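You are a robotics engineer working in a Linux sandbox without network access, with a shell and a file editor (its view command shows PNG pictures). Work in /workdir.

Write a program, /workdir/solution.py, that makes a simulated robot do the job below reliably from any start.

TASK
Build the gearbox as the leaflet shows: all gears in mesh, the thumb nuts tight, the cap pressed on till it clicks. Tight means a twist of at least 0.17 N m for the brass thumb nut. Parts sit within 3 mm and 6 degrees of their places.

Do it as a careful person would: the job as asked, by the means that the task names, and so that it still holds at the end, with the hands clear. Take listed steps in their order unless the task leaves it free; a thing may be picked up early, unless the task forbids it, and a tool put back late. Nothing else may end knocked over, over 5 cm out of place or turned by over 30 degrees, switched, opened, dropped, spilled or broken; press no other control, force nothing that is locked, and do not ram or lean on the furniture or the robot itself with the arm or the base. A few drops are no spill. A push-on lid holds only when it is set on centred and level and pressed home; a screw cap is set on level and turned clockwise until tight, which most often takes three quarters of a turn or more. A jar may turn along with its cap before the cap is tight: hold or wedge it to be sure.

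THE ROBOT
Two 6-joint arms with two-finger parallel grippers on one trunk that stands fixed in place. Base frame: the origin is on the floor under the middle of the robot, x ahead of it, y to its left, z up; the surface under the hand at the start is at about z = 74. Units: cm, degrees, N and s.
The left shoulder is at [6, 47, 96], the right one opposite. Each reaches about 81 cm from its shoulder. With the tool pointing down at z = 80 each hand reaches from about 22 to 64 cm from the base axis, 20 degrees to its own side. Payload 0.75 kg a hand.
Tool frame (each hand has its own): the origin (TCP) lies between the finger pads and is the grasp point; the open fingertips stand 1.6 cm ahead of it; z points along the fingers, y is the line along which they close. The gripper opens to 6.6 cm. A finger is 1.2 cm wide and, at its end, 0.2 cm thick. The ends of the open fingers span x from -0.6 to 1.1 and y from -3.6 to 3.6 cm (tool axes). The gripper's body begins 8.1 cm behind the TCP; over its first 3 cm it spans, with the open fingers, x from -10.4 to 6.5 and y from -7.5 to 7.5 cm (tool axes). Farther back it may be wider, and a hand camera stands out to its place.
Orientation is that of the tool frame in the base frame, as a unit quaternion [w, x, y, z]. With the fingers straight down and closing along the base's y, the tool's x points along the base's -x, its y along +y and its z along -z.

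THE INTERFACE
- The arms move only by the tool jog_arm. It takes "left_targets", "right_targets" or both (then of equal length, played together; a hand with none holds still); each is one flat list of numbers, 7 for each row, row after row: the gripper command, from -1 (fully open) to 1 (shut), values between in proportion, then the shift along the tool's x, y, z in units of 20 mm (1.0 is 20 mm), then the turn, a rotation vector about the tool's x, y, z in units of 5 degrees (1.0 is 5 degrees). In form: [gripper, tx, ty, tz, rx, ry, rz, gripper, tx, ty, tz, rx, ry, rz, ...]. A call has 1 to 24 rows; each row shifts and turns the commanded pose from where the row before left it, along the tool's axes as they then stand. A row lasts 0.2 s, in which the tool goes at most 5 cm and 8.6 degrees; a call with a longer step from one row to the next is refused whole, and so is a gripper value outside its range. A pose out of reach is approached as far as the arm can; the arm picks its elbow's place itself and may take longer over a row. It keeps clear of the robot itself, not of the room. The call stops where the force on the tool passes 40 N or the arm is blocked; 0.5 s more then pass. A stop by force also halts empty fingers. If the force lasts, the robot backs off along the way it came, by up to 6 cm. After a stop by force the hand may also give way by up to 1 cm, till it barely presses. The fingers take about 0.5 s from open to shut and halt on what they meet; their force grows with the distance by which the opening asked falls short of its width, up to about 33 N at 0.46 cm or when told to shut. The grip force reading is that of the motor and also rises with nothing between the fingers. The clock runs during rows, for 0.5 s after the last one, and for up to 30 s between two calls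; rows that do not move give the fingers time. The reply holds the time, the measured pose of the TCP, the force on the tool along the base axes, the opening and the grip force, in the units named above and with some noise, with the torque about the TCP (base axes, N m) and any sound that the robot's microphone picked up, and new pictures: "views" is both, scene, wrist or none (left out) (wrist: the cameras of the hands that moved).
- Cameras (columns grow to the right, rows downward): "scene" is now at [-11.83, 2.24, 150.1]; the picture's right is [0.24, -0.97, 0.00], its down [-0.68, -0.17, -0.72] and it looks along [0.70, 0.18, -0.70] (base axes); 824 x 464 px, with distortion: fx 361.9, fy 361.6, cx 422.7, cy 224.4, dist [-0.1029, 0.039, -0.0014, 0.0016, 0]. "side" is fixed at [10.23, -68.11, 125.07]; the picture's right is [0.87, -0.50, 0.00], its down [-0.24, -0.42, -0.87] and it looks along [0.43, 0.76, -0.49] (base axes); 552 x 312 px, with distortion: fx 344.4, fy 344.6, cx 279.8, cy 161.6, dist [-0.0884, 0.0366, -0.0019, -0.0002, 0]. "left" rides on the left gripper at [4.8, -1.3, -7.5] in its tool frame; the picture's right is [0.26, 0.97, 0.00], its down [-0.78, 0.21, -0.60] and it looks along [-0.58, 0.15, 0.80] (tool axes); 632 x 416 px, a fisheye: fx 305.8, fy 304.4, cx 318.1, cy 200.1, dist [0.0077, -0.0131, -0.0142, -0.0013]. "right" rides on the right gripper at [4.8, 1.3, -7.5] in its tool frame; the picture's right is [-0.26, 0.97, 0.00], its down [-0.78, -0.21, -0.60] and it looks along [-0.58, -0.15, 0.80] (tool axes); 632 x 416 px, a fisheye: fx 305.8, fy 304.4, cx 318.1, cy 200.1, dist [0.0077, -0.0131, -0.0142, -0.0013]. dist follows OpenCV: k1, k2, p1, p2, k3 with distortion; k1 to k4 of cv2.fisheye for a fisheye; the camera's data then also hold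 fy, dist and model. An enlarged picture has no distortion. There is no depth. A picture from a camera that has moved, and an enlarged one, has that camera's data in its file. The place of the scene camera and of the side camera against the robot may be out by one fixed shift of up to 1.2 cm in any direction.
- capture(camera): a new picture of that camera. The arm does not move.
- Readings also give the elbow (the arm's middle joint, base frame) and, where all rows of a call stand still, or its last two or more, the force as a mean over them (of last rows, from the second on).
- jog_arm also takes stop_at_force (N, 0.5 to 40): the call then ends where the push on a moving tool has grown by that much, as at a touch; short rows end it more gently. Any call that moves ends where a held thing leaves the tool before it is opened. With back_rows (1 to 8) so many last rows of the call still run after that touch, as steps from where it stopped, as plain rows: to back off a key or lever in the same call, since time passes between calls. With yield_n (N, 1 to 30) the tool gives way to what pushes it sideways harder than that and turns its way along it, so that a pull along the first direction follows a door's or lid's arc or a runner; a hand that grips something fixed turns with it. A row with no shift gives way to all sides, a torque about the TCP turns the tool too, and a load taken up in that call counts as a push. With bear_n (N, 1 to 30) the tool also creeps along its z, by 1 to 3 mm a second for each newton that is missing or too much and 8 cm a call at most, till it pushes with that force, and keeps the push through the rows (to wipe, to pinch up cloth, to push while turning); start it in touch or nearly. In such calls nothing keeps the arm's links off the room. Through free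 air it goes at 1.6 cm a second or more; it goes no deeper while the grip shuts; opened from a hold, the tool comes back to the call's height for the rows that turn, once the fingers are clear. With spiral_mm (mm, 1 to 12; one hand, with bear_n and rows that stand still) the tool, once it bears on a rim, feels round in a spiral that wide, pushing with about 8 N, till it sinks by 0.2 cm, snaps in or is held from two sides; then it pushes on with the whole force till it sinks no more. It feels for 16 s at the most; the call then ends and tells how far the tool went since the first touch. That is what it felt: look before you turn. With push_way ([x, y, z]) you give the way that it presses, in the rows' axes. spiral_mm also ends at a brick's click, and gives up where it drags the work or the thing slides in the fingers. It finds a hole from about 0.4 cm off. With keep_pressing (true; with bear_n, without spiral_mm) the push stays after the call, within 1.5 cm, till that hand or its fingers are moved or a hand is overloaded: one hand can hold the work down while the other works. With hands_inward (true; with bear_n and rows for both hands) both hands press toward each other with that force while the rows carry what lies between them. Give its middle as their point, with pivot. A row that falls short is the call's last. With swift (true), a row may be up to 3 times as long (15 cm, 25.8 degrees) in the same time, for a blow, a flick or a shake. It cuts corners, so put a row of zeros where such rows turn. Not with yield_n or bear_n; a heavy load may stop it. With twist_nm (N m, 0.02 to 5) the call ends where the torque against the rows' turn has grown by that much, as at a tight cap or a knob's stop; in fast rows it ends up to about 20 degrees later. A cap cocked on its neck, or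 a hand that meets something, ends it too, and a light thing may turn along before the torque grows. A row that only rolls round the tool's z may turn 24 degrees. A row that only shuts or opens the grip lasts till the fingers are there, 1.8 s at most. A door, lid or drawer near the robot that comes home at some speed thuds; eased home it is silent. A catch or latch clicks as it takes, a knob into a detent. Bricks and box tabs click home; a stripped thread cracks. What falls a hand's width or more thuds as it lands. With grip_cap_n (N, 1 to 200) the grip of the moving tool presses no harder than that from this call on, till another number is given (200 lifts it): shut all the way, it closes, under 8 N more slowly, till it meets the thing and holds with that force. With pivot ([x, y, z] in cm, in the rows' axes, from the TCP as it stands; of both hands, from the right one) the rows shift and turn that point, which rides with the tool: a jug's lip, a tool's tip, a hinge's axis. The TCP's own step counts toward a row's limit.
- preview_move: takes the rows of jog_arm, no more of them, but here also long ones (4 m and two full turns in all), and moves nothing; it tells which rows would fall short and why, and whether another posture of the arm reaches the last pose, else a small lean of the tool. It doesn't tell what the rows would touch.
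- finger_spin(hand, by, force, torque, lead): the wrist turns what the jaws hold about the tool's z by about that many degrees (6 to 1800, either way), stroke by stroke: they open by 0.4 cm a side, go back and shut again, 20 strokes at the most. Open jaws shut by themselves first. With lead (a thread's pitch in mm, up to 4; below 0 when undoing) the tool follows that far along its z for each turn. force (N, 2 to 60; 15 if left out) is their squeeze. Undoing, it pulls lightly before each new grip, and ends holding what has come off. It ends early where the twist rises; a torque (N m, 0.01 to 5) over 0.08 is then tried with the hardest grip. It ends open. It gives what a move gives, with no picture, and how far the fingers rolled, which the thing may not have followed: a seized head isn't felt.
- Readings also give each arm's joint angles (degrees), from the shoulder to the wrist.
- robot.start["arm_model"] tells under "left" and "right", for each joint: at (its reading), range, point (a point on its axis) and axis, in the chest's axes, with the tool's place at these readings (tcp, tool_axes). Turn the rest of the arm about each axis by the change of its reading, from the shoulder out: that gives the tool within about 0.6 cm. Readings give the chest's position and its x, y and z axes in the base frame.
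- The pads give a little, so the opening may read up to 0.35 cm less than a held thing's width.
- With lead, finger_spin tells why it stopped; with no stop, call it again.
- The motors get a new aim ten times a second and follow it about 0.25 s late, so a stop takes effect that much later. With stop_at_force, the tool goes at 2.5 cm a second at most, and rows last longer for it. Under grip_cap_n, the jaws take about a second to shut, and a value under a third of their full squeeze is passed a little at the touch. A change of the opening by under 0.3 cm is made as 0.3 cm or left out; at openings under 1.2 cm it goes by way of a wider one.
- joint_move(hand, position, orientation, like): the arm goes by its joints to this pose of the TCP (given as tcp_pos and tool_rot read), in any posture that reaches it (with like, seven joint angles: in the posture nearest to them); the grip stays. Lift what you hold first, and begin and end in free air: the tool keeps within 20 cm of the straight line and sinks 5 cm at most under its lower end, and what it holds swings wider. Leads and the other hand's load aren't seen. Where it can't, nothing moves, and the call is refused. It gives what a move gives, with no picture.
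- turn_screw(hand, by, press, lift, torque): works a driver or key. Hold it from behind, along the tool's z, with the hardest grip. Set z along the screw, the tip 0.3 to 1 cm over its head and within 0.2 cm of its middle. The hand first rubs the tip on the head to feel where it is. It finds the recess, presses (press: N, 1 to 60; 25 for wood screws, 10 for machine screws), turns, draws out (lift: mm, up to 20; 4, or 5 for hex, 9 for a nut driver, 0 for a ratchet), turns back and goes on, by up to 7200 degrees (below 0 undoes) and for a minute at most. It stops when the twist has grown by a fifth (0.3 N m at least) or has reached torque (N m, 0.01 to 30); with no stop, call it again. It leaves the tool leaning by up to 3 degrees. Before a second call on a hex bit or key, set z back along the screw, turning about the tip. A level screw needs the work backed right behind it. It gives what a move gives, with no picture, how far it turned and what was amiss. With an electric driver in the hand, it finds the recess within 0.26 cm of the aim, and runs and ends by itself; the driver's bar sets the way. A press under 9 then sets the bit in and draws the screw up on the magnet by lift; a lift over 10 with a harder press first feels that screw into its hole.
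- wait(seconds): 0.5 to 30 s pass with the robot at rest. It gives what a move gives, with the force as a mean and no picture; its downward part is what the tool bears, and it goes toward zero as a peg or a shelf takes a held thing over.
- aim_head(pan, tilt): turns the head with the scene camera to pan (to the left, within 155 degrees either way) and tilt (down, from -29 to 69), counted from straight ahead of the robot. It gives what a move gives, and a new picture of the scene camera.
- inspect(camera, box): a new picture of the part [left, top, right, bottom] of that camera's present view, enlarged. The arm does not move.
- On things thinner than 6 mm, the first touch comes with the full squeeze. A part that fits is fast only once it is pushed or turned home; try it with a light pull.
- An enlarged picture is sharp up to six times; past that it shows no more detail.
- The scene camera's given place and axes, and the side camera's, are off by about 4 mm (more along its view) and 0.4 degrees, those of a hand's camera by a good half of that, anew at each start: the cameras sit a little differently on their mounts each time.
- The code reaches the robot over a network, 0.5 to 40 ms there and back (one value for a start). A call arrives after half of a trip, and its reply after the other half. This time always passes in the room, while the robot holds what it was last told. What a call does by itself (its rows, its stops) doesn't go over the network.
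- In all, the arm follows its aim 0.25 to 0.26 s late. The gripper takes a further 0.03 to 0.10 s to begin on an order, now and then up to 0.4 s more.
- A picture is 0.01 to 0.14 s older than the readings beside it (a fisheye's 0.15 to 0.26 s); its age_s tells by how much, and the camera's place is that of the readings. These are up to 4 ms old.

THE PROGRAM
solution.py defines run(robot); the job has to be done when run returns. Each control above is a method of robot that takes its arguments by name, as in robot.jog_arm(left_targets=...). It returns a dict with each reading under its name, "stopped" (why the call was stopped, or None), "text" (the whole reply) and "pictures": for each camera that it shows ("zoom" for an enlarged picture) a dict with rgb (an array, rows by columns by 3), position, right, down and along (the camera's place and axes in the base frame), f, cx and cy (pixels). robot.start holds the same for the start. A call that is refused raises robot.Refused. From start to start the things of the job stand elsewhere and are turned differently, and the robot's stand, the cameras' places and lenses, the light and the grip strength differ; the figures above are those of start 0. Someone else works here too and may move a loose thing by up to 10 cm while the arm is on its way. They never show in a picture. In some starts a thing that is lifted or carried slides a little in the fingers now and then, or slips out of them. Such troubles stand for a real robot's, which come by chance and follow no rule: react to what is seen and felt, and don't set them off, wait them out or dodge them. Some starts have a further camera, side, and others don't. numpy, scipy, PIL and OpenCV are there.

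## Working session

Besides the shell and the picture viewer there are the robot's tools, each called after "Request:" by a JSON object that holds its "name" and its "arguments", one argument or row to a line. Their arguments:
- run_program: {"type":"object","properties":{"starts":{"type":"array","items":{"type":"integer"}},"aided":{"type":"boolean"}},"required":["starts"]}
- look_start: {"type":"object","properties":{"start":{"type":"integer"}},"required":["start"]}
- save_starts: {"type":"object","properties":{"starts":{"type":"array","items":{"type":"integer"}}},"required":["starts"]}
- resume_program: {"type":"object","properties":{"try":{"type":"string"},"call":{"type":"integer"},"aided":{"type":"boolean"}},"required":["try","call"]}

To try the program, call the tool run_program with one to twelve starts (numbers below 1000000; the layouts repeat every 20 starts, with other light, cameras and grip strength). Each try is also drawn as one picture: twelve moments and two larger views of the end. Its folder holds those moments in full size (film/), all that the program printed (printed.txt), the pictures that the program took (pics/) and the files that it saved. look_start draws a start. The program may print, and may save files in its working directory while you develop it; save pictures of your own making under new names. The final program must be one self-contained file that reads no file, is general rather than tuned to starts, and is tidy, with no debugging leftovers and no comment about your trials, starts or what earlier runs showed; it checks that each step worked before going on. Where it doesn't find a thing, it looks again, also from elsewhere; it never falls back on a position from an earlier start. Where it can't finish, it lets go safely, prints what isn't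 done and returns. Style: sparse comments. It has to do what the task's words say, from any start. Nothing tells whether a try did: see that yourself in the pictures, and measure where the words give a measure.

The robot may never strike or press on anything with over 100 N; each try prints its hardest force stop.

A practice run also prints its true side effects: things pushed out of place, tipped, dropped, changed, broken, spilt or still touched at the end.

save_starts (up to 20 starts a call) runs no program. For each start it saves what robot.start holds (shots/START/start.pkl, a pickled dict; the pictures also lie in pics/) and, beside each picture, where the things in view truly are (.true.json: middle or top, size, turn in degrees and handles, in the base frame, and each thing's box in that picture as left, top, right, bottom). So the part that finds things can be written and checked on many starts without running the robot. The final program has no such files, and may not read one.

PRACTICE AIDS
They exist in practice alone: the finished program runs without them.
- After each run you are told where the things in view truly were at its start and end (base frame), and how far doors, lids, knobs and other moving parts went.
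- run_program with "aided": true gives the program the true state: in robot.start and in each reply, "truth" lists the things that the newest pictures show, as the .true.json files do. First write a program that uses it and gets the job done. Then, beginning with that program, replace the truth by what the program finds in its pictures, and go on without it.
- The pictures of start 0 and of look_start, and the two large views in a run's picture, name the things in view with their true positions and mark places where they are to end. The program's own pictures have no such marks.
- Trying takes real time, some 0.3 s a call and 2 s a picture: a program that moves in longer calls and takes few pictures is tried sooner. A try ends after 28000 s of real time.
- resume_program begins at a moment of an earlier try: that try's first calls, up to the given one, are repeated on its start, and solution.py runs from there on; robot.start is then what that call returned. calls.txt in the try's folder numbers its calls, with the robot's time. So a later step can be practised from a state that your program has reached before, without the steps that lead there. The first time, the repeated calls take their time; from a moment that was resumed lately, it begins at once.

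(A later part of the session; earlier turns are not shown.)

```bash
cd /workdir; cat src/d_arm.py; cat dbg.py body.py
```

```text
class Setback(Exception):
    """A step went wrong and has to be tried afresh."""


def tool_down(yaw, lean=0.0):
    """The tool's axes with the camera looking along `yaw` and the fingers leaning that way."""
    return rot(Z * yaw) @ rot(-Y * lean) @ np.diag([-1.0, 1, -1])


def between(A, B, share):
    return pose(A[:3, 3] + share * (B[:3, 3] - A[:3, 3]), A[:3, :3] @ rot(share * rotvec(inv(A) @ B)))


class Chain:
    """The kinematics of one arm's six moving joints."""
    JOINTS = [0, 1, 3, 4, 5, 6]

    def __init__(self, model, chest):
        self.zero = np.array(model['at'])[self.JOINTS]
        self.range = np.array(model['range'])[self.JOINTS]
        self.points = np.array(model['point'])[self.JOINTS] + chest
        self.axes = np.array([a / np.linalg.norm(a) for a in np.array(model['axis'])[self.JOINTS]])
        self.tool = pose(np.array(model['tcp']) + chest, Rotation.from_matrix(np.array(model['tool_axes']).T).as_matrix())
        self.shoulder = self.points[1]
        self.length = norm(self.points[2] - self.points[1]) + norm(self.points[4] - self.points[2])
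        self.hand = norm(self.tool[:3, 3] - self.points[4])
        self.hand_of_roll = np.sign(self.axes[5] @ self.tool[:3, 2])

    def forward(self, q):
        """The tool's pose, its Jacobian and the places of the joints."""
        R, t, axes, points = np.eye(3), np.zeros(3), [], []
        for axis, point, angle in zip(self.axes, self.points, q - self.zero):
            axes.append(R @ axis)
            points.append(R @ point + t)
            R = R @ rot(axis * angle)
            t = points[-1] - R @ point
        T, axes, points = pose(t, R) @ self.tool, np.array(axes), np.array(points)
        return T, np.vstack([np.radians(np.cross(axes, T[:3, 3] - points)).T, axes.T]), points

    def inverse(self, goal, q):
        for _ in range(40):
            T, J, _ = self.forward(q)
            step = np.linalg.solve(J.T @ J + 1e-5 * np.eye(6), J.T @ difference(goal, T))
            q = q + step * min(1, 15 / (np.abs(step).max() + 1e-9))
            if np.abs(step).max() < 1e-3:
                break
        return q

    def stretch(self, T):
        """How far the wrist is from the shoulder with the tool at T."""
        return norm(T[:3, 3] - self.hand * T[:3, 2] - self.shoulder)

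    def wrist(self, T):
        """Roughly how far the wrist is swivelled, bent and rolled with the tool at T."""
        d = T[:3, 3] - self.hand * T[:3, 2] - self.shoulder
        side = heading(bearing_of(d) + 90)
        forearm = rot(side * np.degrees(np.arccos(min(norm(d) / self.length, 1)))) @ d / norm(d)
        hinge = np.cross(forearm, T[:3, 2])
        hinge /= norm(hinge) + 1e-9
        return np.degrees(np.arccos([hinge @ side, forearm @ T[:3, 2], hinge @ T[:3, 1]]))


class Arm:
    """One arm, steered in joint space against the slack that friction gives each joint."""
    STIFFNESS = np.array([3.75, 3.75, 5.4, 1.5, 1.5, 0.25])

    def __init__(self, robot, side):
        self.robot, self.side = robot, side
        self.chain = Chain(robot.start['arm_model'][side], np.array(robot.start['chest position']))
        self.error = np.zeros(15)
        self.slack = np.array([[-0.15, -1.5, -0.3, -0.25, -0.35, -0.25], [0.15, 0.4, 0.45, 0.25, 0.15, 0.25]])
        self.grip, self.held, self.partner, self.clicks = -1.0, None, None, 0
        self.read(robot.start)
        self.lens = robot.start['pictures'][side]
        self.mount = inv(self.told) @ camera_pose(self.lens)
        self.command = self.q.copy()
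        self.sent = self.chain.forward(self.q)[0]

    def read(self, reply):
        self.reply = reply
        self.clicks += 'click' in reply.get('text', '')
        self.gap = reply[self.side + '_finger_gap']
        w, x, y, z = reply[self.side + '_tool_rot']
        self.told = pose(reply[self.side + '_tcp_pos'], Rotation.from_quat([x, y, z, w]).as_matrix())
        q = np.array(reply[self.side + '_joint angles'])[Chain.JOINTS]
        T, J, _ = self.chain.forward(q)
        weight = np.repeat([100, 20], 3)
        self.q = q + np.linalg.lstsq(np.vstack([J * weight[:, None], 25 * np.eye(6)]),
                                     np.r_[difference(self.told, T) * weight, np.zeros(6)], rcond=None)[0]

    @property
    def tool(self):
        return pose(self.error[12:]) @ self.chain.forward(self.q + self.error[:6])[0]

    def camera(self, q, error):
        return pose(error[12:]) @ self.chain.forward(q + error[:6])[0] @ nudge(error[6:12]) @ self.mount

    def look(self, point, radius):
        """An enlarged picture of everything within `radius` of `point`."""
        self.send([self.command])
        T = self.camera(self.q, self.error)
        p = apply(inv(T), point)
        picture = enlarge(self.robot, self.side, self.lens, p / p[2], radius * norm(p) / p[2] ** 2)
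        view = View(picture['rgb'], picture['f'], (picture['cx'], picture['cy']), T)
        view.cover(hand_solids(round(self.gap, 1))[:4], self.tool, 0.12)
        return view

    def azimuth(self, p):
        return bearing_of(p - self.chain.shoulder)

    def distance(self, p):
        return np.linalg.norm(p[..., :2] - self.chain.shoulder[:2], axis=-1)

    def stretch(self, T):
        return self.chain.stretch(pose(-self.error[12:]) @ T)

    def open(self, gap):
        self.grip = float(np.clip(1 - gap / 3.3, -1, 1))
        self.send([self.command])

    def shut(self):
        self.grip = 1.0
        self.send([self.command] * 2)

    def joints_for(self, T, near):
        return self.chain.inverse(pose(-self.error[12:]) @ T, near + self.error[:6]) - self.error[:6]

    def jog(self, rows):
        """Plays rows. A stop makes the measured pose the commanded one, for both arms."""
        reply = self.robot.jog_arm(views='none', **{self.side + '_targets': np.ravel(rows).tolist()})
        self.read(reply)
        if reply['stopped'] or 'out of reach' in reply['text']:
            for arm in [self, self.partner][:2 if reply['stopped'] else 1]:
                arm.read(reply)
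                arm.command, arm.sent = arm.q.copy(), arm.told
            raise Setback(reply['stopped'] or 'the arm fell short')

    def send(self, commands):
        rows = []
        for q in commands:
            goal, start = self.chain.forward(q)[0], self.sent
            d = offset(inv(start) @ goal)
            count = int(max(norm(d[:3]) / 4.9, norm(d[3:]) / 8.5)) + 1
            for k in range(count):
                T = between(start, goal, (k + 1) / count)
                rows.append(np.r_[self.grip, offset(inv(self.sent) @ T) / np.repeat([2, 5], 3)])
                self.sent = T
        self.command = np.array(commands[-1])
        for k in range(0, len(rows), 24):
            self.jog(rows[k:k + 24])

    def follow(self, path, gain=0.4):
        """Runs through joint targets, leading each joint by its slack, and learns that slack."""
        command, last, run, commands = self.command, self.q, np.zeros(6), []
        for q in path:
            step = np.where(np.abs(q - last) > 0.08, q - last, 0)
            run = np.where(step * run < 0, 0, run) + step
            command = np.where(step != 0, q + np.where(step > 0, self.slack[1], self.slack[0]), command)
            last = last + step
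            commands.append(command)
        self.send(commands)
        for side, sign in enumerate((-1, 1)):
            self.slack[side] += (run * sign > 0.2) * gain * (command - self.q - self.slack[side])

    def move(self, *goals, pace=3.5):
        path, q, start = [], self.q, self.tool
        for goal in goals:
            d = offset(inv(start) @ goal)
            count = int(max(norm(d[:3]) / pace, norm(d[3:]) / 7.5)) + 1
            for k in range(count):
                q = self.joints_for(between(start, goal, (k + 1) / count), q)
                path.append(q)
            start = goal
        self.follow(path)

    def shift(self, d, rows=1):
        goal = pose(d) @ self.sent
        self.send([self.chain.inverse(between(self.sent, goal, (k + 1) / rows), self.command) for k in range(rows)])

    def jump(self, T):
        q = self.joints_for(T, self.q)
        T = self.chain.forward(q)[0]
        x, y, z, w = Rotation.from_matrix(T[:3, :3]).as_quat()
        self.read(self.robot.joint_move(hand=self.side, position=T[:3, 3].tolist(), orientation=[w, x, y, z],
                                        like=np.insert(q, 2, 0).tolist()))
        self.command, self.sent = q, T

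    def miss(self, point, target):
        """How far beside `target` the shoulder joint alone would lower `point` of the tool, and its height over it."""
        T, J, _ = self.chain.forward(self.q + self.error[:6])
        way = J[:3, 1] + np.cross(np.radians(J[3:, 1]), T[:3, :3] @ point)
        d = target - apply(self.tool, point)
        return d - way * d[2] / way[2], -d[2]

    def line_up(self, goal, point, tolerance, height=1.1):
        """Brings `point` of the tool to rest over the place that it has with the tool at `goal`."""
        target = apply(goal, point)
        slope = Z + heading(self.azimuth(target)) * (self.chain.shoulder[2] - target[2]) / self.distance(target)
        hover = pose(height * slope) @ goal
        for _ in range(4):
            if self.miss(point, target)[1] < height + 0.8:
                self.move(pose(1.5 * Z) @ hover, pace=1.5)
            self.move(hover, pace=1.5)
            for count in range(16):
                miss, over = self.miss(point, target)
                log('   line', miss[:2] * 10, round(over * 10, 1))  #dbg
                if over < 0.06:
                    break
                if over > height + 0.6:
                    self.shift(miss - (over - height) * slope)
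                elif norm(miss) < tolerance + 0.006 * count:
                    return
                else:
                    self.shift(miss * min(1, 0.5 + 0.04 / norm(miss)))
            height += 0.2
        raise Setback('the hand does not come to rest in line')

    def over(self, goal, point):
        return (apply(self.tool, point) - apply(goal, point))[2]

    def dip(self, goal, point, spare, beyond):
        """Lowers `point` to within `spare` of its height at `goal` by the shoulder alone, which keeps it in line."""
        middle, play = self.slack.mean(0), 0.2 * np.ptp(self.slack, axis=0)
        command = self.q + np.clip(self.command - self.q, middle - play, middle + play)
        command[1], drop = self.command[1], -self.chain.forward(self.q)[1][2, 1]
        for _ in range(5):
            over = self.over(goal, point)
            if over < spare:
                break
            most = self.q[1] + self.slack[1, 1] + (over + beyond) / drop + 1.0
            command[1] = min(command[1] + max(over + beyond, 0.3) / drop, max(most, command[1] + 0.1))
            self.send([command])
        log(' dip', (apply(self.tool, point) - apply(goal, point)) * 10)  #dbg
        return self.over(goal, point)

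    def push(self, goal, point, force):
        """Shifts `point` toward its place at `goal`, with each joint wound up for a plumb push of `force` on top."""
        q = self.joints_for(pose(apply(goal, point) - apply(self.tool, point)) @ self.tool, self.q)
        share = np.clip((q - self.q) / 0.4, -1, 1)
        share[1] = 1
        torque = np.degrees(self.chain.forward(q)[1][2]) / 100 * force
        command = q + self.slack.mean(0) + np.ptp(self.slack, axis=0) / 2 * share - torque / self.STIFFNESS
        self.send(np.linspace(self.command, command, 3)[1:])

    def lower(self, goal, point, force, stride=0.6, stray=1.0):
        """Goes straight down to `goal`, pushing up to `force` on what resists. Gives how far short it ends."""
        push, step, short = 0.0, stride, self.over(goal, point)
        for _ in range(24):
            if short < 0.08 or norm((apply(self.tool, point) - apply(goal, point))[:2]) > stray:
                break
            self.push(pose(max(short - step, -0.1) * Z) @ goal, point, push)
            before, short = short, self.over(goal, point)
            log('   lower', push, (apply(self.tool, point) - apply(goal, point)) * 10, self.reply[self.side + '_contact_force'])  #dbg
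            step = stride if before - short > 0.25 else 0.1
            if before - short < 0.1:
                if push >= force or self.reply[self.side + '_contact_force'][2] > 34:
                    break
                push = min(push + 3, force)
        return short

    def relax(self):
        self.send(np.linspace(self.command, self.q + self.slack.mean(0), 3)[1:])

    def rise(self, height):
        self.move(pose(1.2 * Z) @ self.tool, pose(height * Z) @ self.tool, pace=1.5)

    def roll_rows(self, angle):
        """Rows that turn the last joint alone to `angle`, clockwise as seen along the fingers."""
        turn = angle - self.command[5] * self.chain.hand_of_roll
        count = int(abs(turn) / 23.9) + 1
        self.sent = self.sent @ pose(yaw=turn)
        self.command = np.r_[self.command[:5], angle * self.chain.hand_of_roll]
        return [[self.grip, 0, 0, 0, 0, 0, turn / count / 5]] * count

    def stroke(self, first, last, gap):
        """Opens, rolls to `first`, shuts and rolls to `last`."""
        rows = []
        for self.grip, angle in ((1 - gap / 3.3, first), (1.0, last)):
            still = [self.grip] + [0] * 6
            rows += [still] + self.roll_rows(angle) + [still] * (self.grip < 1)
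        self.jog(rows)

    def creep(self, angles):
        """Rolls in small steps and gives the torque after each."""
        torques = []
        for angle in angles:
            self.jog(self.roll_rows(angle))
            torques.append(self.reply[self.side + '_wrist_torque'][2])
        return torques

import pickle, os, time
np.set_printoptions(suppress=True,linewidth=200,precision=2)
DBG=dict(n=0,calls=0,t=0,truth=None)
def log(*a):
    with open('log.txt','a') as f: print('%d %.0f'%(DBG['calls'],DBG['t']),*[round(float(x),2) if isinstance(x,(float,np.floating)) else x for x in a],file=f)
def snap(name,v,parts,T,others=()):
    DBG['n']+=1; im=v.rgb[:,:,::-1].copy()
    P,D=v.visible(parts,T,others)
    if len(P):
        uv,n=v.normals(P,D,T); m,st=v.nearest_edges(uv,n,2)
        for (u,w),a,b in zip(uv,m,st): cv2.circle(im,(int(u*16),int(w*16)),16,(0,255,0) if abs(a)<1 and b>.4 else (255,0,255),-1,cv2.LINE_AA,4)
    os.makedirs('s',exist_ok=True); f='s/%04d_%s'%(DBG['calls'],name); cv2.imwrite(f+'.jpg',im)
    pickle.dump((dict(rgb=cv2.imencode('.png',v.rgb)[1],f=v.f,centre=v.centre,T=v.T,masked=np.packbits(v.masked>0)),T),open(f+'.pk','wb'))
class Spy:
    def __init__(s,r): s.r=r; s.start=r.start; s.Refused=r.Refused
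    def __getattr__(s,k):
        if k.startswith('__') or k=='r': raise AttributeError(k)
        def call(**kw):
            out=getattr(s.r,k)(**kw); DBG['calls']+=1; DBG['t']=out.get('t',DBG['t'])
            if out.get('truth'): DBG['truth']=out['truth']
            if out.get('stopped'): log('  STOPPED',k,out['stopped'])
            if 'out of reach' in out.get('text',''): log('  SHORT',[l for l in out['text'].split('\n') if 'out of reach' in l])
            if k in('finger_spin',): log('  TEXT',[l for l in out['text'].split('\n') if not l.startswith(('left_','right_','chest','head','t:','stops so'))])
            else:
                odd=[l for l in out.get('text','').split('\n') if not l.startswith(('left','right','chest','head','t:','stopped','stops so')) and l.strip()]
                if odd and k not in('inspect','aim_head','preview_move'): log('  TEXT',odd)
            return out
        return call
def truth(*names):
    for t in DBG['truth'] or []:
        if any(n in t['name'].split() for n in names) and (33<t['centre'][0]<48 and abs(t['centre'][1])<20 or 'base' in names): log('  TRUE',t['name'],t['centre'],t['yaw'],'tilt',t['tilt'],t['foot_top_z'])
def checkpoint(job,name):
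    r=job.robot; job.robot=None; ch=job.__dict__.pop('chart',None)
    for a in job.arms: a.robot=None
    def plain(o): return (type(o).__name__,o.__dict__)
    state=dict(job={k:v for k,v in job.__dict__.items() if k not in('arms','rig','busy','loose','fitted','load','pending')},
        arms=[{k:v for k,v in a.__dict__.items() if k not in('chain','partner')} for a in job.arms],chains=[a.chain.__dict__ for a in job.arms],
        rig=(job.rig.state,job.rig.covariance),busy=job.busy and job.arms.index(job.busy),
        loose=[(p.kind,p.T) for p in job.loose],fitted=[(p.kind,p.T) for p in job.fitted],calls=DBG['calls'],
        chart=ch and (ch.view.rgb,ch.view.f,ch.view.centre,ch.view.T,ch.table))
    pickle.dump(state,open('cp_%04d_%s.pkl'%(DBG['calls'],name),'wb')); job.robot=r; job.chart=ch
    for a in job.arms: a.robot=r
def restore(cls,robot,f):
    st=pickle.load(open(f,'rb')); job=cls.__new__(cls); job.__dict__.update(st['job']); job.robot=robot; job.arms=[]; job.load=job.pending=None
    for d,c in zip(st['arms'],st['chains']):
        a=Arm.__new__(Arm); a.__dict__.update(d); a.robot=robot; a.chain=Chain.__new__(Chain); a.chain.__dict__.update(c); job.arms.append(a); a.clicks=0; a.chain.hand_of_roll=-1.0
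    job.arms[0].partner,job.arms[1].partner=job.arms[::-1]; job.seat=None
    job.rig=Rig(job.arms,np.eye(4)); job.rig.state,job.rig.covariance=st['rig']; job.busy=None if st['busy'] is None else job.arms[st['busy']]
    job.loose=[Part(*p) for p in st['loose']]; job.fitted=[Part(*p) for p in st['fitted']]; DBG['calls']=st['calls']
    if st['chart']: job.chart=Chart(View(*st['chart'][:4]),st['chart'][4])
    return job
_run=run
def run(robot):
    robot=Spy(robot)
    if robot.start['t']<1: return _run(robot)
    job=restore(Job,robot,'/workdir/runs/028_start105/cp_0527_cover.pkl')
    job.head_error=job.head@inv(panorama(robot,0,55).T); job.survey()
    try:
        for kind in ['nut','crank','cap']:
            job.attempt(job.fit,kind); checkpoint(job,kind)
    except Setback as e: log('GIVE UP',e)
    job.withdraw()
```

```bash
cd /workdir; cat src/a_geom.py src/b_parts.py
```

```text
"""Builds the planetary gearbox: bearings, ring, planets, sun, cover, thumb nuts, crank, cap.

Units are cm, degrees and N. A pose is a 4 x 4 matrix; a part's origin is the middle of its foot.
"""
from collections import namedtuple
from contextlib import suppress
from functools import lru_cache
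from itertools import product

import cv2
import numpy as np
from scipy.spatial import ConvexHull, cKDTree
from scipy.spatial.transform import Rotation

X, Y, Z = np.eye(3)
TIP = 1.6
Fit = namedtuple('Fit', 'T support information')


def rot(v):
    return cv2.Rodrigues(np.radians(np.asarray(v, float)))[0]


def rotvec(R):
    return np.degrees(Rotation.from_matrix(R[:3, :3]).as_rotvec())


def pose(p=(0, 0, 0), R=None, yaw=0.0):
    T = np.eye(4)
    T[:3, :3] = rot(Z * yaw) if R is None else R
    T[:3, 3] = p
    return T


def inv(T):
    return pose(-T[:3, :3].T @ T[:3, 3], T[:3, :3].T)


def apply(T, P):
    return np.asarray(P, float) @ T[:3, :3].T + T[:3, 3]


def nudge(d):
    return pose(d[:3], rot(d[3:]))


def offset(T):
    return np.r_[T[:3, 3], rotvec(T)]


def difference(A, B):
    """The shift and turn from B to A, along the base's axes."""
    return np.r_[A[:3, 3] - B[:3, 3], rotvec(A[:3, :3] @ B[:3, :3].T)]


def yaw_of(T):
    return np.degrees(np.arctan2(T[1, 0] - T[0, 1], T[0, 0] + T[1, 1]))


def tilt_of(T):
    return np.degrees(np.arccos(np.clip(T[2, 2], -1, 1)))


def wrap(a, period=360.0):
    return (a + period / 2) % period - period / 2


def heading(a):
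    return np.array([np.cos(np.radians(a)), np.sin(np.radians(a)), 0.0])


def bearing_of(v):
    return np.degrees(np.arctan2(v[1], v[0]))


def norm(v):
    return float(np.linalg.norm(v))


def polar(r, a):
    a = np.radians(a)
    return np.stack([r * np.cos(a), r * np.sin(a)], -1)


def circle(r, centre=(0, 0), n=36):
    return polar(r, np.arange(n) * 360 / n) + centre[:2]


def box(x0, x1, y0, y1):
    return np.array([[x0, y0], [x1, y0], [x1, y1], [x0, y1]], float)


def repeated(points, n):
    return np.vstack([np.asarray(points, float) @ rot(Z * 360 * k / n)[:2, :2].T for k in range(n)])


def mirrored(half):
    """An outline's half at y <= 0, followed by its mirror image."""
    half = np.asarray(half, float)
    return np.vstack([half, half[::-1] * [1, -1]])


class Layer:
    """Outlines (the first is the outer one) drawn out from z0 to z1.

    `edges` names those that show in pictures: top, bottom, sides."""
    CELL = 0.025

    def __init__(self, z0, z1, edges, *outlines):
        self.z0, self.z1, self.edges, self.outlines = z0, z1, edges, outlines
        self.corner = outlines[0].min(0) - 4 * self.CELL
        w, h = ((outlines[0].max(0) - self.corner) / self.CELL + 5).astype(int)
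        grid = np.zeros((h, w), np.uint8)
        cv2.fillPoly(grid, [np.int32((o - self.corner) / self.CELL * 16) for o in outlines], 1, shift=4)
        self.grid = cv2.erode(grid, np.ones((3, 3), np.uint8)) > 0

    def hides(self, P, eye):
        d = eye - P
        dz = np.where(np.abs(d[:, 2]) < 1e-6, 1e-6, d[:, 2])
        a, b = (self.z0 + 0.015 - P[:, 2]) / dz, (self.z1 - 0.015 - P[:, 2]) / dz
        lo, hi = np.maximum(np.minimum(a, b), 0), np.minimum(np.maximum(a, b), 1)
        hidden = np.zeros(len(P), bool)
        k = np.nonzero(hi > lo)[0]
        t = lo[k, None] + (hi - lo)[k, None] * np.linspace(0, 1, 14)
        cell = np.rint((P[k, None, :2] + t[..., None] * d[k, None, :2] - self.corner) / self.CELL).astype(int)
        h, w = self.grid.shape
        hidden[k] = self.grid[cell[..., 1].clip(0, h - 1), cell[..., 0].clip(0, w - 1)].any(1)
        return hidden


class Shape:
    """A rigid thing made of layers, with points and tangents along its edges."""

    def __init__(self, step, *layers):
        self.step, self.layers = step, layers
        self.height = max(layer.z1 for layer in layers)
        middle, self.radius = cv2.minEnclosingCircle(np.float32(np.vstack([layer.outlines[0] for layer in layers])))
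        self.middle = np.r_[middle, 0]
        points, tangents = [np.zeros((0, 3))], [np.zeros((0, 3))]
        for layer in layers:
            for outline in layer.outlines:
                d = np.roll(outline, -1, 0) - outline
                length = np.hypot(*d.T)
                n = np.maximum(1, np.rint(length / step)).astype(int)
                i = np.repeat(np.arange(len(outline)), n)
                share = (np.arange(len(i)) - np.repeat(np.cumsum(n) - n, n) + 0.5) / n[i]
                for letter, z in (('t', layer.z1), ('b', layer.z0)):
                    if letter in layer.edges:
                        points.append(np.c_[outline[i] + share[:, None] * d[i], np.full(len(i), z)])
                        tangents.append(np.c_[d[i] / length[i, None], np.zeros(len(i))])
        self.points, self.tangents = np.vstack(points), np.vstack(tangents)

    def edges(self, eye):
        points, tangents = [self.points], [self.tangents]
        for layer in self.layers:
            if 's' in layer.edges:
                outline = layer.outlines[0]
                d, e = np.roll(outline, -1, 0) - outline, eye[:2] - outline
                facing = d[:, 0] * e[:, 1] - d[:, 1] * e[:, 0] < 0
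                n = max(2, int((layer.z1 - layer.z0) / self.step))
                z = layer.z0 + (layer.z1 - layer.z0) * (np.arange(n) + 0.5) / n
                for corner in outline[facing != np.roll(facing, 1)]:
                    points.append(np.c_[np.tile(corner, (n, 1)), z])
                    tangents.append(np.tile(Z, (n, 1)))
        return np.vstack(points), np.vstack(tangents)

    def hides(self, P, eye):
        hidden = np.zeros(len(P), bool)
        for layer in self.layers:
            hidden |= layer.hides(P, eye)
        return hidden


class Solid:
    """The convex hull of some corners."""

    def __init__(self, corners):
        self.corners, self.hull = np.asarray(corners, float), ConvexHull(corners)
        self.planes = self.hull.equations

    def distance(self, P):
        return (P @ self.planes[:, :3].T + self.planes[:, 3]).max(1)

    def edges(self, eye):
        facing = self.planes[:, :3] @ eye + self.planes[:, 3] > 0
        ends = np.array([self.corners[np.delete(self.hull.simplices[i], k)] for i in np.nonzero(facing)[0]
                         for k in range(3) if not facing[self.hull.neighbors[i, k]]])
        d = ends[:, 1] - ends[:, 0]
        share = np.linspace(0.04, 0.96, 24)[:, None, None]
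        return (ends[:, 0] + share * d).reshape(-1, 3), np.tile(d / np.linalg.norm(d, axis=1)[:, None], (24, 1))

    def hides(self, P, eye):
        return P[:, 2] < TIP - 3.5


def gear_layers():
    full = repeated(mirrored([(1.41, -0.24), (1.8, -0.235), (2.07, -0.065)]), 12)
    roof = repeated(mirrored([(1.41, -0.147), (1.8, -0.1), (2.07, -0.038)]), 12)
    return Layer(0.1, 1.0, 't', full), Layer(1.0, 1.2, 't', roof)


def base_shape():
    plate = repeated(polar(1.18, np.linspace(0, 90, 6)) + 6.105, 4)
    layers = [Layer(0.2, 1.2, 't', plate), Layer(1.2, 1.4, 'b', circle(7.155, n=120), circle(6.65, n=120)),
              Layer(1.4, 1.61, 't', circle(7.155, n=120), circle(6.78, n=120)),
              Layer(0, 3.41, 'ts', box(-10.03, -9.18, -1.96, 1.96)), Layer(0, 1.2, '', box(-9.18, -7, -1.96, 1.96))]
    for p in PINS:
        layers += [Layer(1.2, 1.33, 't', circle(0.535, p, 14)), Layer(1.33, 2.5, 's', circle(0.38, p, 24)),
                   Layer(2.5, 2.75, 't', circle(0.265, p, 12))]
    for p in STUDS:
        layers += [Layer(1.2, 3.68, 'tbs', circle(0.645, p, 20)), Layer(3.68, 5.72, 's', circle(0.3, p, 24)),
                   Layer(5.72, 5.82, 't', circle(0.2, p, 12))]
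    return Shape(0.25, *layers)


def bearing_shape():
    return Shape(0.12, Layer(0, 0.7, 'ts', circle(1.08), circle(0.445, n=18)),
                 Layer(0.69, 0.7, 't', circle(0.935), circle(0.62, n=24)))


def ring_shape():
    def teeth(root, tip):
        return repeated([(5.745, -root), (5.167, -tip), (5.167, tip), (5.745, root)], 36)
    return Shape(0.3, Layer(0, 0.95, '', circle(6.6, n=120), teeth(0.34, 0.1)),
                 Layer(0.95, 1.19, 't', circle(6.528, n=120), teeth(0.196, 0.063)))


def planet_shape():
    return Shape(0.16, *gear_layers(), Layer(1.2, 2.2, 'tbs', circle(1.104)),
                 Layer(2.2, 2.3, 't', circle(1.005), circle(0.448, n=18)))


def sun_shape():
    return Shape(0.16, *gear_layers(), Layer(1.2, 5.4, 'tbs', circle(0.95)), Layer(5.4, 6.25, 'tbs', circle(0.75, n=6)),
                 Layer(6.25, 6.4, 't', circle(0.618, n=6)), Layer(6.4, 7.1, 'ts', circle(0.403, n=16)),
                 Layer(7.1, 7.2, 't', circle(0.302, n=16)))


def cover_shape():
    arm = np.vstack([polar(1.81, np.linspace(-55, -25.9, 4)), polar(1.112, np.linspace(-134.7, -45.3, 7)) + (4.2, 0),
                     [(6.6, -0.79)]])
    outline = repeated(mirrored(arm), 3)
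    holes = [circle(0.341, p, 12) for p in polar(4.2, np.array([0, 120, 240]))]
    legs = [Layer(0, 1.31, 'bs', leg) for leg in repeated(box(5.82, 6.6, -0.79, 0.79), 3).reshape(3, 4, 2)]
    return Shape(0.25, Layer(1.31, 1.5, 'b', outline), Layer(1.5, 2.2, 't', outline, circle(1.03, n=24), *holes), *legs)


def nut_shape():
    return Shape(0.12, Layer(0.35, 1.45, 'bs', circle(1.15)), Layer(1.45, 1.6, 't', circle(1.045), circle(0.341, n=14)))


def crank_shape():
    arm = mirrored([(1.07, -0.74), (5.45, -0.74), (5.8, -0.364)])
    return Shape(0.2, Layer(0, 0.2, 'b', circle(1.303)), Layer(0.2, 0.95, 'ts', circle(1.303), circle(0.768, n=6)),
                 Layer(0, 0.89, 't', arm), Layer(1.6, 2.9, 's', circle(0.74, (5, 0), 24)),
                 Layer(2.9, 3.29, 't', circle(0.507, (5, 0), 18)))


def cap_shape():
    return Shape(0.12, Layer(0, 1.21, 'tbs', circle(1.003)), Layer(1.21, 1.4, '', circle(0.3, n=8)))


def fingers(gap, length=4.5):
    """The two tapering fingers, from their tips back, in the tool's axes."""
    return [Solid([(x, side * (gap / 2 + y), TIP - h) for h in (0, length) for x in (-0.18 - 0.365 * h, 0.83 + 0.183 * h)
                   for y in (0.1 * h, 0.14 + 0.48 * h)]) for side in (1, -1)]


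def block(xs, ys, zs):
    return Solid([(x, y, z) for x in xs for y in ys for z in zs])


def knuckles(gap):
    """The fingers' thick roots."""
    return [Solid([(x, side * (gap / 2 + y), TIP - h) for h, xs, ys in (
        (4.5, (-1.85, 1.7), (0.45, 2.3)), (5.6, (-2.3, 2.0), (0.55, 2.6)), (6.6, (-2.7, 3.0), (0.65, 2.6)),
        (9.2, (-2.9, 3.0), (0.7, 2.6))) for x in xs for y in ys]) for side in (1, -1)]


PINS = np.vstack([(0, 0), polar(3.6, np.array([90, 210, 330]))])
STUDS = polar(4.2, np.array([30, 150, 270]))
SHAPES = dict(base=base_shape(), bearing=bearing_shape(), ring=ring_shape(), planet=planet_shape(), sun=sun_shape(),
              cover=cover_shape(), nut=nut_shape(), crank=crank_shape(), cap=cap_shape())
PERIODS = dict(base=360, bearing=0, ring=10, planet=30, sun=60, cover=120, nut=0, crank=360, cap=0)
PALM = [block((-2.8, 3.3), (-7.5, 7.5), (-7.6, -11)), block((3.3, 6.5), (-2.3, 2.3), (-7.2, -10)),
        block((-11.5, 0), (-3, 3), (-9.8, -16)), block((-5, 5), (-5, 5), (-11, -24))]


def alone(kind):
    return [(SHAPES[kind], np.eye(4))]


@lru_cache(None)
def hand_solids(gap):
    return fingers(gap) + knuckles(gap) + PALM
```

```bash
cd /workdir; cat src/c_view.py src/e_table.py src/f_rig.py
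```

```text
def camera_pose(picture):
    axes = np.column_stack([picture['right'], picture['down'], picture['along']])
    return pose(picture['position'], Rotation.from_matrix(axes).as_matrix())


def enlarge(robot, camera, lens, middle, half):
    """An enlarged picture `half` to either side of `middle`, both given in the plane 1 cm before the camera."""
    size = np.array(lens['rgb'].shape[1::-1])
    ends = np.array([[middle[0] + k * half, middle[1], 1] for k in (-1, 1)])
    K = np.array([[lens['f'], 0, lens['cx']], [0, lens.get('fy', lens['f']), lens['cy']], [0, 0, 1.0]])
    if lens.get('model') == 'fisheye':
        uv = cv2.fisheye.distortPoints(ends[None, :, :2].copy(), K, np.array(lens['dist'], float))[0]
    else:
        uv = cv2.projectPoints(ends, np.zeros(3), np.zeros(3), K, np.array(lens.get('dist', np.zeros(5)), float))[0][:, 0]
    extent = np.array([np.clip(abs(uv[1, 0] - uv[0, 0]) / 2, 25, size[0] / 2), 6])
    centre = np.clip(uv.mean(0), extent, size - extent)
    return robot.inspect(camera=camera, box=np.r_[centre - extent, centre + extent].astype(int).tolist())['pictures']['zoom']


def panorama(robot, pan, tilt):
    """The whole work area in one large picture, pieced together from enlargements of the head camera."""
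    lens = robot.aim_head(pan=pan, tilt=tilt)['pictures']['scene']
    f, size = 1700.0, np.array([2100, 800])
    total, weight = np.zeros((*size[::-1], 3), np.float32), np.zeros((*size[::-1], 1), np.float32)
    for middle in [(x, y) for x in (0, -0.4, 0.4) for y in (-0.113, 0.113)]:
        tile = enlarge(robot, 'scene', lens, middle, 0.225)
        k = f / tile['f']
        M = np.array([[k, 0, size[0] / 2 - k * tile['cx']], [0, k, size[1] / 2 - k * tile['cy']]])
        share = np.minimum.outer(*[np.minimum(np.arange(n), np.arange(n)[::-1]) for n in tile['rgb'].shape[:2]])
        image = cv2.warpAffine(np.float32(tile['rgb']), M, size, flags=cv2.INTER_CUBIC, borderMode=cv2.BORDER_REPLICATE)
        share = cv2.warpAffine(np.float32(share), M, size)[..., None]
        total, weight = total + image * share, weight + share
    rgb = np.uint8((total / np.maximum(weight, 1e-3)).clip(0, 255))
    return View(rgb, f, size / 2, camera_pose(tile))


class View:
    """An enlarged (pinhole) picture and the pose of its camera."""

    def __init__(self, rgb, f, centre, T):
        self.rgb, self.f, self.centre, self.T = rgb, f, np.array(centre, float), T
        self.size = np.array(self.rgb.shape[1::-1])
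        self.image = cv2.GaussianBlur(np.float32(self.rgb / 255.0) ** 0.75 * 255, (0, 0), 0.8)
        self.masked = np.zeros(self.rgb.shape[:2], np.uint8)

    def crop(self, point, radius):
        uv, half = self.project(point), radius * self.f / norm(point - self.T[:3, 3]) + 20
        lo = np.clip(uv - half, 0, self.size - 16).astype(int)
        hi = np.clip(uv + half, lo + 16, self.size).astype(int)
        return View(self.rgb[lo[1]:hi[1], lo[0]:hi[0]], self.f, self.centre - lo, self.T)

    def project(self, P):
        Q = apply(inv(self.T), P)
        return self.centre + self.f * Q[..., :2] / np.maximum(Q[..., 2:], 0.5)

    def on_level(self, uv, z):
        ray = self.T[:3, :3] @ np.r_[(np.asarray(uv) - self.centre) / self.f, 1]
        return self.T[:3, 3] + ray * (z - self.T[2, 3]) / ray[2]

    def cover(self, solids, T, margin):
        """Leaves out what lies behind these solids."""
        for solid in solids:
            outline = cv2.convexHull(np.int32(self.project(apply(T, solid.corners)).clip(-9000, 9000)))
            cv2.fillPoly(self.masked, [outline], 1)
            cv2.polylines(self.masked, [outline], True, 1, int(2 * margin * self.f / 10) + 1)

    def shows(self, uv, margin=4):
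        ok = ((uv > margin) & (uv < self.size - 1 - margin)).all(1)
        cell = np.rint(uv[ok]).astype(int)
        ok[ok] = self.masked[cell[:, 1], cell[:, 0]] == 0
        return ok

    def visible(self, parts, T, others=()):
        """Edge points and tangents, in the frame T, of `parts` (shape, pose in T) that the camera sees."""
        eye = apply(inv(T), self.T[:3, 3])
        found = []
        for shape, S in parts:
            P, D = shape.edges(apply(inv(S), eye))
            found.append(np.c_[apply(S, P), D @ S[:3, :3].T])
        found = np.vstack(found)
        found = found[self.shows(self.project(apply(T, found[:, :3])))]
        for shape, S in list(parts) + [(shape, inv(T) @ W) for shape, W in others]:
            found = found[~shape.hides(apply(inv(S), found[:, :3]), apply(inv(S), eye))]
        return found[:, :3], found[:, 3:]

    def normals(self, P, D, T):
        uv = self.project(apply(T, P))
        d = self.project(apply(T, P + 0.01 * D)) - uv
        return uv, d[:, ::-1] * [1, -1] / (np.hypot(*d.T)[:, None] + 1e-9)

    def profiles(self, uv, normal, reach):
        """Colour contrast across each edge point, from -reach to reach pixels."""
        line = uv[:, None] + np.arange(-reach - 1, reach + 2)[None, :, None] * normal[:, None]
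        along = (normal[:, ::-1] * [1, -1])[:, None]
        colour = sum(cv2.remap(self.image, np.float32(line + k * along), None, cv2.INTER_LINEAR,
                               borderMode=cv2.BORDER_REPLICATE) for k in (-1.5, 0, 1.5)) / 3
        return np.linalg.norm(colour[:, 2:] - colour[:, :-2], axis=2) / 2

    def nearest_edges(self, uv, normal, reach):
        g = self.profiles(uv, normal, reach + 1)
        left, mid, right = g[:, :-2], g[:, 1:-1], g[:, 2:]
        place = np.arange(-reach, reach + 1) + ((left - right) / np.minimum(2 * (left - 2 * mid + right), -1e-6)).clip(-1, 1)
        strength = (mid >= left) * (mid > right) * mid ** 2 / (mid ** 2 + 6 ** 2)
        best = np.argmax(strength * np.exp(-(place / reach) ** 2 * 1.5), 1)
        rows = np.arange(len(uv))
        return place[rows, best], strength[rows, best]

    def edge_maps(self, blur):
        """For eight directions, how near each pixel is to a sharp edge facing that way."""
        gx, gy = cv2.Sobel(self.image, -1, 1, 0) / 8, cv2.Sobel(self.image, -1, 0, 1) / 8
        xx, xy, yy = (gx * gx).sum(2), (gx * gy).sum(2), (gy * gy).sum(2)
        power, angle = xx + yy, np.arctan2(2 * xy, xx - yy)
        strength = power / (power + 7 ** 2) * (self.masked == 0)
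        maps = []
        for k in range(8):
            m = np.float32(strength * np.maximum(np.cos(angle - k * np.pi / 4), 0) ** 2)
            m = cv2.dilate(m, np.ones((blur, blur), np.uint8))
            maps.append(cv2.GaussianBlur(m, (0, 0), blur / 2) - 0.5 * cv2.blur(m, (6 * blur + 1, 6 * blur + 1)))
        return np.array(maps)

    def search(self, parts, guesses, reach, others=(), level=False, keep=3):
        """The best poses found by sliding each guess up to `reach` cm across the picture."""
        scale = self.f / norm(guesses[0][:3, 3] - self.T[:3, 3])
        stride = int(np.clip(round(reach * scale / 18), 2, 4))
        maps = self.edge_maps(stride + 1 | 1)
        span = int(reach * scale / stride + 1)
        pad = span * stride + 2
        maps = np.pad(maps, ((0, 0), (pad, pad), (pad, pad)))
        ranked = []
        for T in guesses:
            P, D = self.visible(parts, T, others)
            if len(P) < 12:
                continue
            uv, normal = self.normals(P, D, T)
            facing = np.rint(np.arctan2(normal[:, 1], normal[:, 0]) / np.pi * 8).astype(int) % 8
            score = np.zeros((2 * span + 1, 2 * span + 1), np.float32)
            for k, (u, v) in zip(facing, np.rint(uv).astype(int) + 2):
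                score += maps[k, v:v + 2 * span * stride + 1:stride, u:u + 2 * span * stride + 1:stride]
            score /= len(P) + 10
            middle = apply(T, P.mean(0))
            for _ in range(2):
                v, u = np.unravel_index(score.argmax(), score.shape)
                shift = (np.array([u, v]) - span) * stride
                if level:
                    move = pose(self.on_level(self.project(middle) + shift, middle[2]) - middle)
                else:
                    move = self.T @ nudge(np.degrees([0, 0, 0, -shift[1], shift[0], 0]) / self.f) @ inv(self.T)
                ranked.append((score[v, u], move @ T))
                score[max(v - 2, 0):v + 3, max(u - 2, 0):u + 3] = -1
        return [T for _, T in sorted(ranked, key=lambda item: -item[0])[:keep]]

    def refine(self, parts, T, sigma, others=(), prior=None, reaches=(9, 6, 4, 3, 2)):
        """Fits the edges to the picture, held to `prior` by `sigma`. The support is the share of edges found."""
        prior = T if prior is None else prior
        stiffness = np.diag(1 / np.asarray(sigma, float) ** 2)
        for i, reach in enumerate(reaches):
            if i % 2 == 0:
                P, D = self.visible(parts, T, others)
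            if len(P) < 12:
                return Fit(T, 0.0, np.zeros((6, 6)))
            uv, normal = self.normals(P, D, T)
            miss, strength = self.nearest_edges(uv, normal, reach)
            J = np.column_stack([((self.project(apply(T @ nudge(e), P)) - uv) * normal).sum(1) * 1e3
                                 for e in np.eye(6) * 1e-3])
            away, step = offset(inv(prior) @ T), np.zeros(6)
            for _ in range(4):
                w = strength / (1 + ((miss - J @ step) / (0.25 * reach)) ** 2) ** 2 * 40 / max(len(P), 120)
                step = np.linalg.solve(J.T @ (J * w[:, None]) + stiffness, J.T @ (w * miss) - stiffness @ away)
            T = T @ nudge(step)
        return Fit(T, np.sum(strength * np.exp(-(miss - J @ step) ** 2 / 1.5)) / (len(P) + 5), J.T @ (J * w[:, None]))

    def locate(self, parts, guesses, reach, sigma, others=(), level=False, keep=3):
        fits = [self.refine(parts, T, sigma, others) for T in self.search(parts, guesses, reach, others, level, keep)]
        return max(fits, key=lambda fit: fit.support, default=Fit(guesses[0], 0.0, np.zeros((6, 6))))



def opened(mask, rows, columns):
    return cv2.morphologyEx(np.uint8(mask), cv2.MORPH_OPEN, np.ones((rows, columns), np.uint8))


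class Chart:
    """A picture of the table redrawn as seen from straight above."""
    CELL, CORNER, SIZE = 0.25, np.array([18.0, -60.0]), (230, 480)
    # hue and its tolerance, least and most saturation, least and most brightness against the table
    TINTS = dict(base=(0, 180, 0, 0.2, 0.3, 0.92), ring=(222, 22, 0.25, 1, 0.3, 9), cover=(0, 180, 0, 0.18, 1.0, 9),
                 sun=(44, 14, 0.62, 1, 0.3, 9), planet=(19, 12, 0.4, 1, 0.3, 9), crank=(0, 14, 0.25, 1, 0.5, 9),
                 bearing=(0, 16, 0.27, 1, 0.55, 9), cap=(130, 40, 0.2, 1, 0.3, 9), nut=(39, 16, 0.66, 1, 0.3, 9))

    def __init__(self, view, table):
        self.view, self.table = view, table
        self.cells = np.moveaxis(np.indices(self.SIZE), 0, -1) * self.CELL + self.CORNER
        self.smooth = cv2.GaussianBlur(view.rgb, (0, 0), 1.0)
        self.wood = np.median(self.colours(0)[60:160, 160:360].reshape(-1, 3), 0)
        self.leaflet = self.behind_leaflets()
        bare = self.tinted(0, 38, 13, 0.11, 0.62, 0.5, 1.25) | self.tinted(0, 0, 180, 0, 0.2, 0.93, 1.25)
        labels = cv2.connectedComponents(opened(bare & ~self.leaflet, 5, 5), connectivity=4)[1]
        self.bare = labels == np.bincount(labels[60:160, 160:360].ravel(), minlength=2)[1:].argmax() + 1

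    def colours(self, height):
        uv = self.view.project(np.dstack([self.cells, np.full(self.SIZE, self.table + height)]))
        return cv2.remap(self.smooth, np.float32(uv), None, cv2.INTER_LINEAR)

    def tinted(self, height, hue, tolerance, pale, vivid, dark, bright):
        balanced = np.float32(self.colours(height) / self.wood * (1, 0.89, 0.71))
        h, s, v = cv2.split(cv2.cvtColor(balanced, cv2.COLOR_RGB2HSV))
        return (np.abs(wrap(h - hue)) <= tolerance) & (s >= pale) & (s <= vivid) & (v > dark) & (v < bright)

    def behind_leaflets(self):
        """The cells beyond the long thin shadows at the leaflets' feet."""
        dark = np.uint8(self.tinted(0, 0, 180, 0, 1, 0.01, 0.45) & (self.cells[..., 0] > 48))
        lines = cv2.HoughLinesP(dark - opened(dark, 8, 8), 1, np.pi / 360, 60, minLineLength=72, maxLineGap=5)
        feet = np.zeros(self.SIZE, np.uint8)
        for u0, v0, u1, v1 in [] if lines is None else lines.reshape(-1, 4):
            if abs(v1 - v0) < 0.2 * abs(u1 - u0):
                more = np.array([u1 - u0, v1 - v0]) / np.hypot(u1 - u0, v1 - v0) * 30
                cv2.line(feet, np.int32((u0, v0) - more).tolist(), np.int32((u1, v1) + more).tolist(), 1)
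        return np.maximum.accumulate(feet) > 0

    def raster(self, outlines, margin):
        mask = np.zeros(self.SIZE, np.uint8)
        for outline in outlines:
            hull = cv2.convexHull(np.int32((np.asarray(outline)[:, :2] - self.CORNER)[:, ::-1] / self.CELL))
            cv2.fillPoly(mask, [hull], 1)
            cv2.polylines(mask, [hull], True, 1, int(2 * margin / self.CELL) + 1)
        return mask > 0

    def clutter(self, known, area):
        """Points on the highest things that would fit the patches which no `known` points explain."""
        eye = self.view.T[:3, 3]
        shadows = [eye + (P - eye) * (self.table - eye[2]) / (P[:, 2:] - eye[2]) for P in known]
        patch = opened(~self.bare & ~self.leaflet & ~self.raster(shadows, 1.3) & area, 7, 7)
        points, standing = [np.zeros((0, 3))], patch > 0
        for height in np.arange(1, 16, 2.0):
            k = (eye[2] - self.table) / (eye[2] - self.table - height)
            cell = np.float32((eye[:2] + (self.cells - eye[:2]) * k - self.CORNER) / self.CELL)
            standing &= cv2.remap(patch, cell[..., 1], cell[..., 0], cv2.INTER_NEAREST) > 0
            cells = self.cells[::4, ::4][standing[::4, ::4]]
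            points.append(np.c_[cells, np.full(len(cells), self.table + height + 0.5)])
        feet = self.cells[:, ::6][np.diff(self.leaflet[:, ::6], axis=0, prepend=False)]
        points += [np.c_[feet + (0.35 * height, 0), np.full(len(feet), self.table + height)] for height in range(1, 30, 2)]
        return np.vstack(points)

    def candidates(self, kind, foot, taken):
        """Middles of the patches that have the part's colour and size, the likeliest first."""
        shape = SHAPES[kind]
        mask = np.float32(self.tinted(foot + min(shape.height, 1.2), *self.TINTS[kind]))
        n = int((1.3 * shape.radius + 1) / self.CELL)
        r = np.hypot(*np.indices((2 * n + 1, 2 * n + 1)) - n) / n
        score = cv2.GaussianBlur(cv2.filter2D(mask, -1, (1 - 2 * r ** 2) * (r < 1) / n ** 2), (0, 0), 1.5)
        peaks = (score == cv2.dilate(score, np.ones((n | 1, n | 1), np.uint8))) & (score > 0.02)
        rim = (r > 0.75) & (r < 1)
        peaks &= (cv2.filter2D(np.float32(self.bare), -1, rim / rim.sum()) > (0.08 if foot else 0.4)) & ~self.leaflet
        for centre, radius in taken:
            peaks &= np.linalg.norm(self.cells - centre[:2], axis=2) > radius
        ranked = sorted(zip(self.cells[peaks], score[peaks]), key=lambda peak: -peak[1])
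        return [(np.r_[p, self.table + foot], s) for p, s in ranked]

    def find(self, kind, count, foot=0.0, taken=()):
        """Poses of up to `count` upright parts of one kind, outside the circles `taken`."""
        shape, period, fits, found = SHAPES[kind], PERIODS[kind], [], []
        for p, tint in self.candidates(kind, foot, taken)[:2 * count + 5]:
            guesses = [pose(p, yaw=a) @ pose(-shape.middle) for a in np.arange(0, max(period, 1), min(6, period / 4) or 1)]
            view = self.view.crop(p + Z * shape.height / 2, shape.radius + shape.height / 2 + 2.5)
            sigma = [1, 1, 1 if kind == 'base' else 0.01, 0.3, 0.3, 5 if period else 0.01]
            fit = view.locate(alone(kind), guesses, 2.2 if shape.radius > 2 else 1.2, sigma, level=True)
            fits.append((fit.support + 0.3 * min(tint, 0.5), fit.T))
        for quality, T in sorted(fits, key=lambda fit: -fit[0]):
            if quality > 0.55 and all(norm(T[:3, 3] - other[:3, 3]) > 1.5 for other in found):
                found.append(T)
        return found[:count]


class Rig:
    """A Kalman filter over both arms' joint and camera errors and the pose of the gearbox base."""
    SPREAD = np.array([1.2, 0.5, 0.5, 3.3, 2.2, 3.5, 0.2, 0.2, 0.2, 0.3, 0.3, 0.3, 0.5, 0.4, 0.15])

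    def __init__(self, arms, base):
        self.arms = arms
        self.state = np.r_[np.zeros(30), base[:3, 3], yaw_of(base)]
        self.covariance = np.diag(np.r_[self.SPREAD, self.SPREAD, 1, 1, 1, 1] ** 2)
        self.random = np.random.default_rng(0)

    def errors(self, arm, state):
        return state[15 * self.arms.index(arm):][:15]

    @property
    def base(self):
        return pose(self.state[30:33], yaw=self.state[33])

    def loosen(self, shift, turn):
        self.covariance[30:, 30:] += np.diag([shift, shift, 0, turn]) ** 2

    def update(self, predict, measured, information):
        noise = np.linalg.inv(information + 1e-3 * np.eye(6)) + np.diag(np.repeat([0.02, 0.06], 3) ** 2)
        x, back = self.state, inv(measured)
        for _ in range(4):
            miss = offset(back @ predict(x))
            H = np.column_stack([(offset(back @ predict(x + e)) - miss) * 100 for e in np.eye(34) / 100])
            gain = self.covariance @ H.T @ np.linalg.inv(H @ self.covariance @ H.T + noise)
            x = self.state - gain @ (miss + H @ (self.state - x))
        self.state, self.covariance = x, self.covariance - gain @ H @ self.covariance
        self.covariance = (self.covariance + self.covariance.T) / 2
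        for arm in self.arms:
            arm.error = self.errors(arm, x)

    def see_base(self, arm, view, parts, others=()):
        """Finds the base with `parts` on it in a hand camera's picture and learns from it."""
        def predict(x):
            return inv(arm.camera(arm.q, self.errors(arm, x))) @ pose(x[30:33], yaw=x[33])

        expected = view.T @ predict(self.state)
        guesses = [view.T @ predict(x) for x in self.random.multivariate_normal(self.state, self.covariance, 200)]
        shift, turn = np.std([offset(inv(expected) @ T) for T in guesses], 0).reshape(2, 3).max(1)
        guesses = [expected] + guesses[:int(6 * turn ** 2)]
        sigma = np.repeat([0.3 + shift, 1 + turn], 3)
        reaches = (14, 12, 9, 9, 6, 4, 3, 2) if turn > 1 else (9, 6, 4, 3, 2)
        fits = [view.refine(parts, T, sigma, others, reaches=reaches)
                for T in view.search(parts, guesses, min(0.6 + 2 * shift, 4), others, keep=8 if turn > 1 else 2)]
        fit = max(fits, key=lambda fit: fit.support, default=None)
        if fit is None or fit.support < 0.36:
            return None
        self.update(predict, inv(view.T) @ fit.T, fit.information)
        self.fit = fit  #dbg
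        view.T = arm.camera(arm.q, arm.error)
        return fit.support

    def see_fingers(self, arm, view):
        parts = [(finger, np.eye(4)) for finger in fingers(arm.gap)]
        view.masked[:] = 0
        fit = view.locate(parts, [arm.tool], 0.8, np.repeat([0.3, 0.5], 3))
        self.fit = fit  #dbg
        if fit.support > 0.4:
            self.update(lambda x: inv(nudge(self.errors(arm, x)[6:12]) @ arm.mount), inv(view.T) @ fit.T, fit.information)
        return fit.support
```

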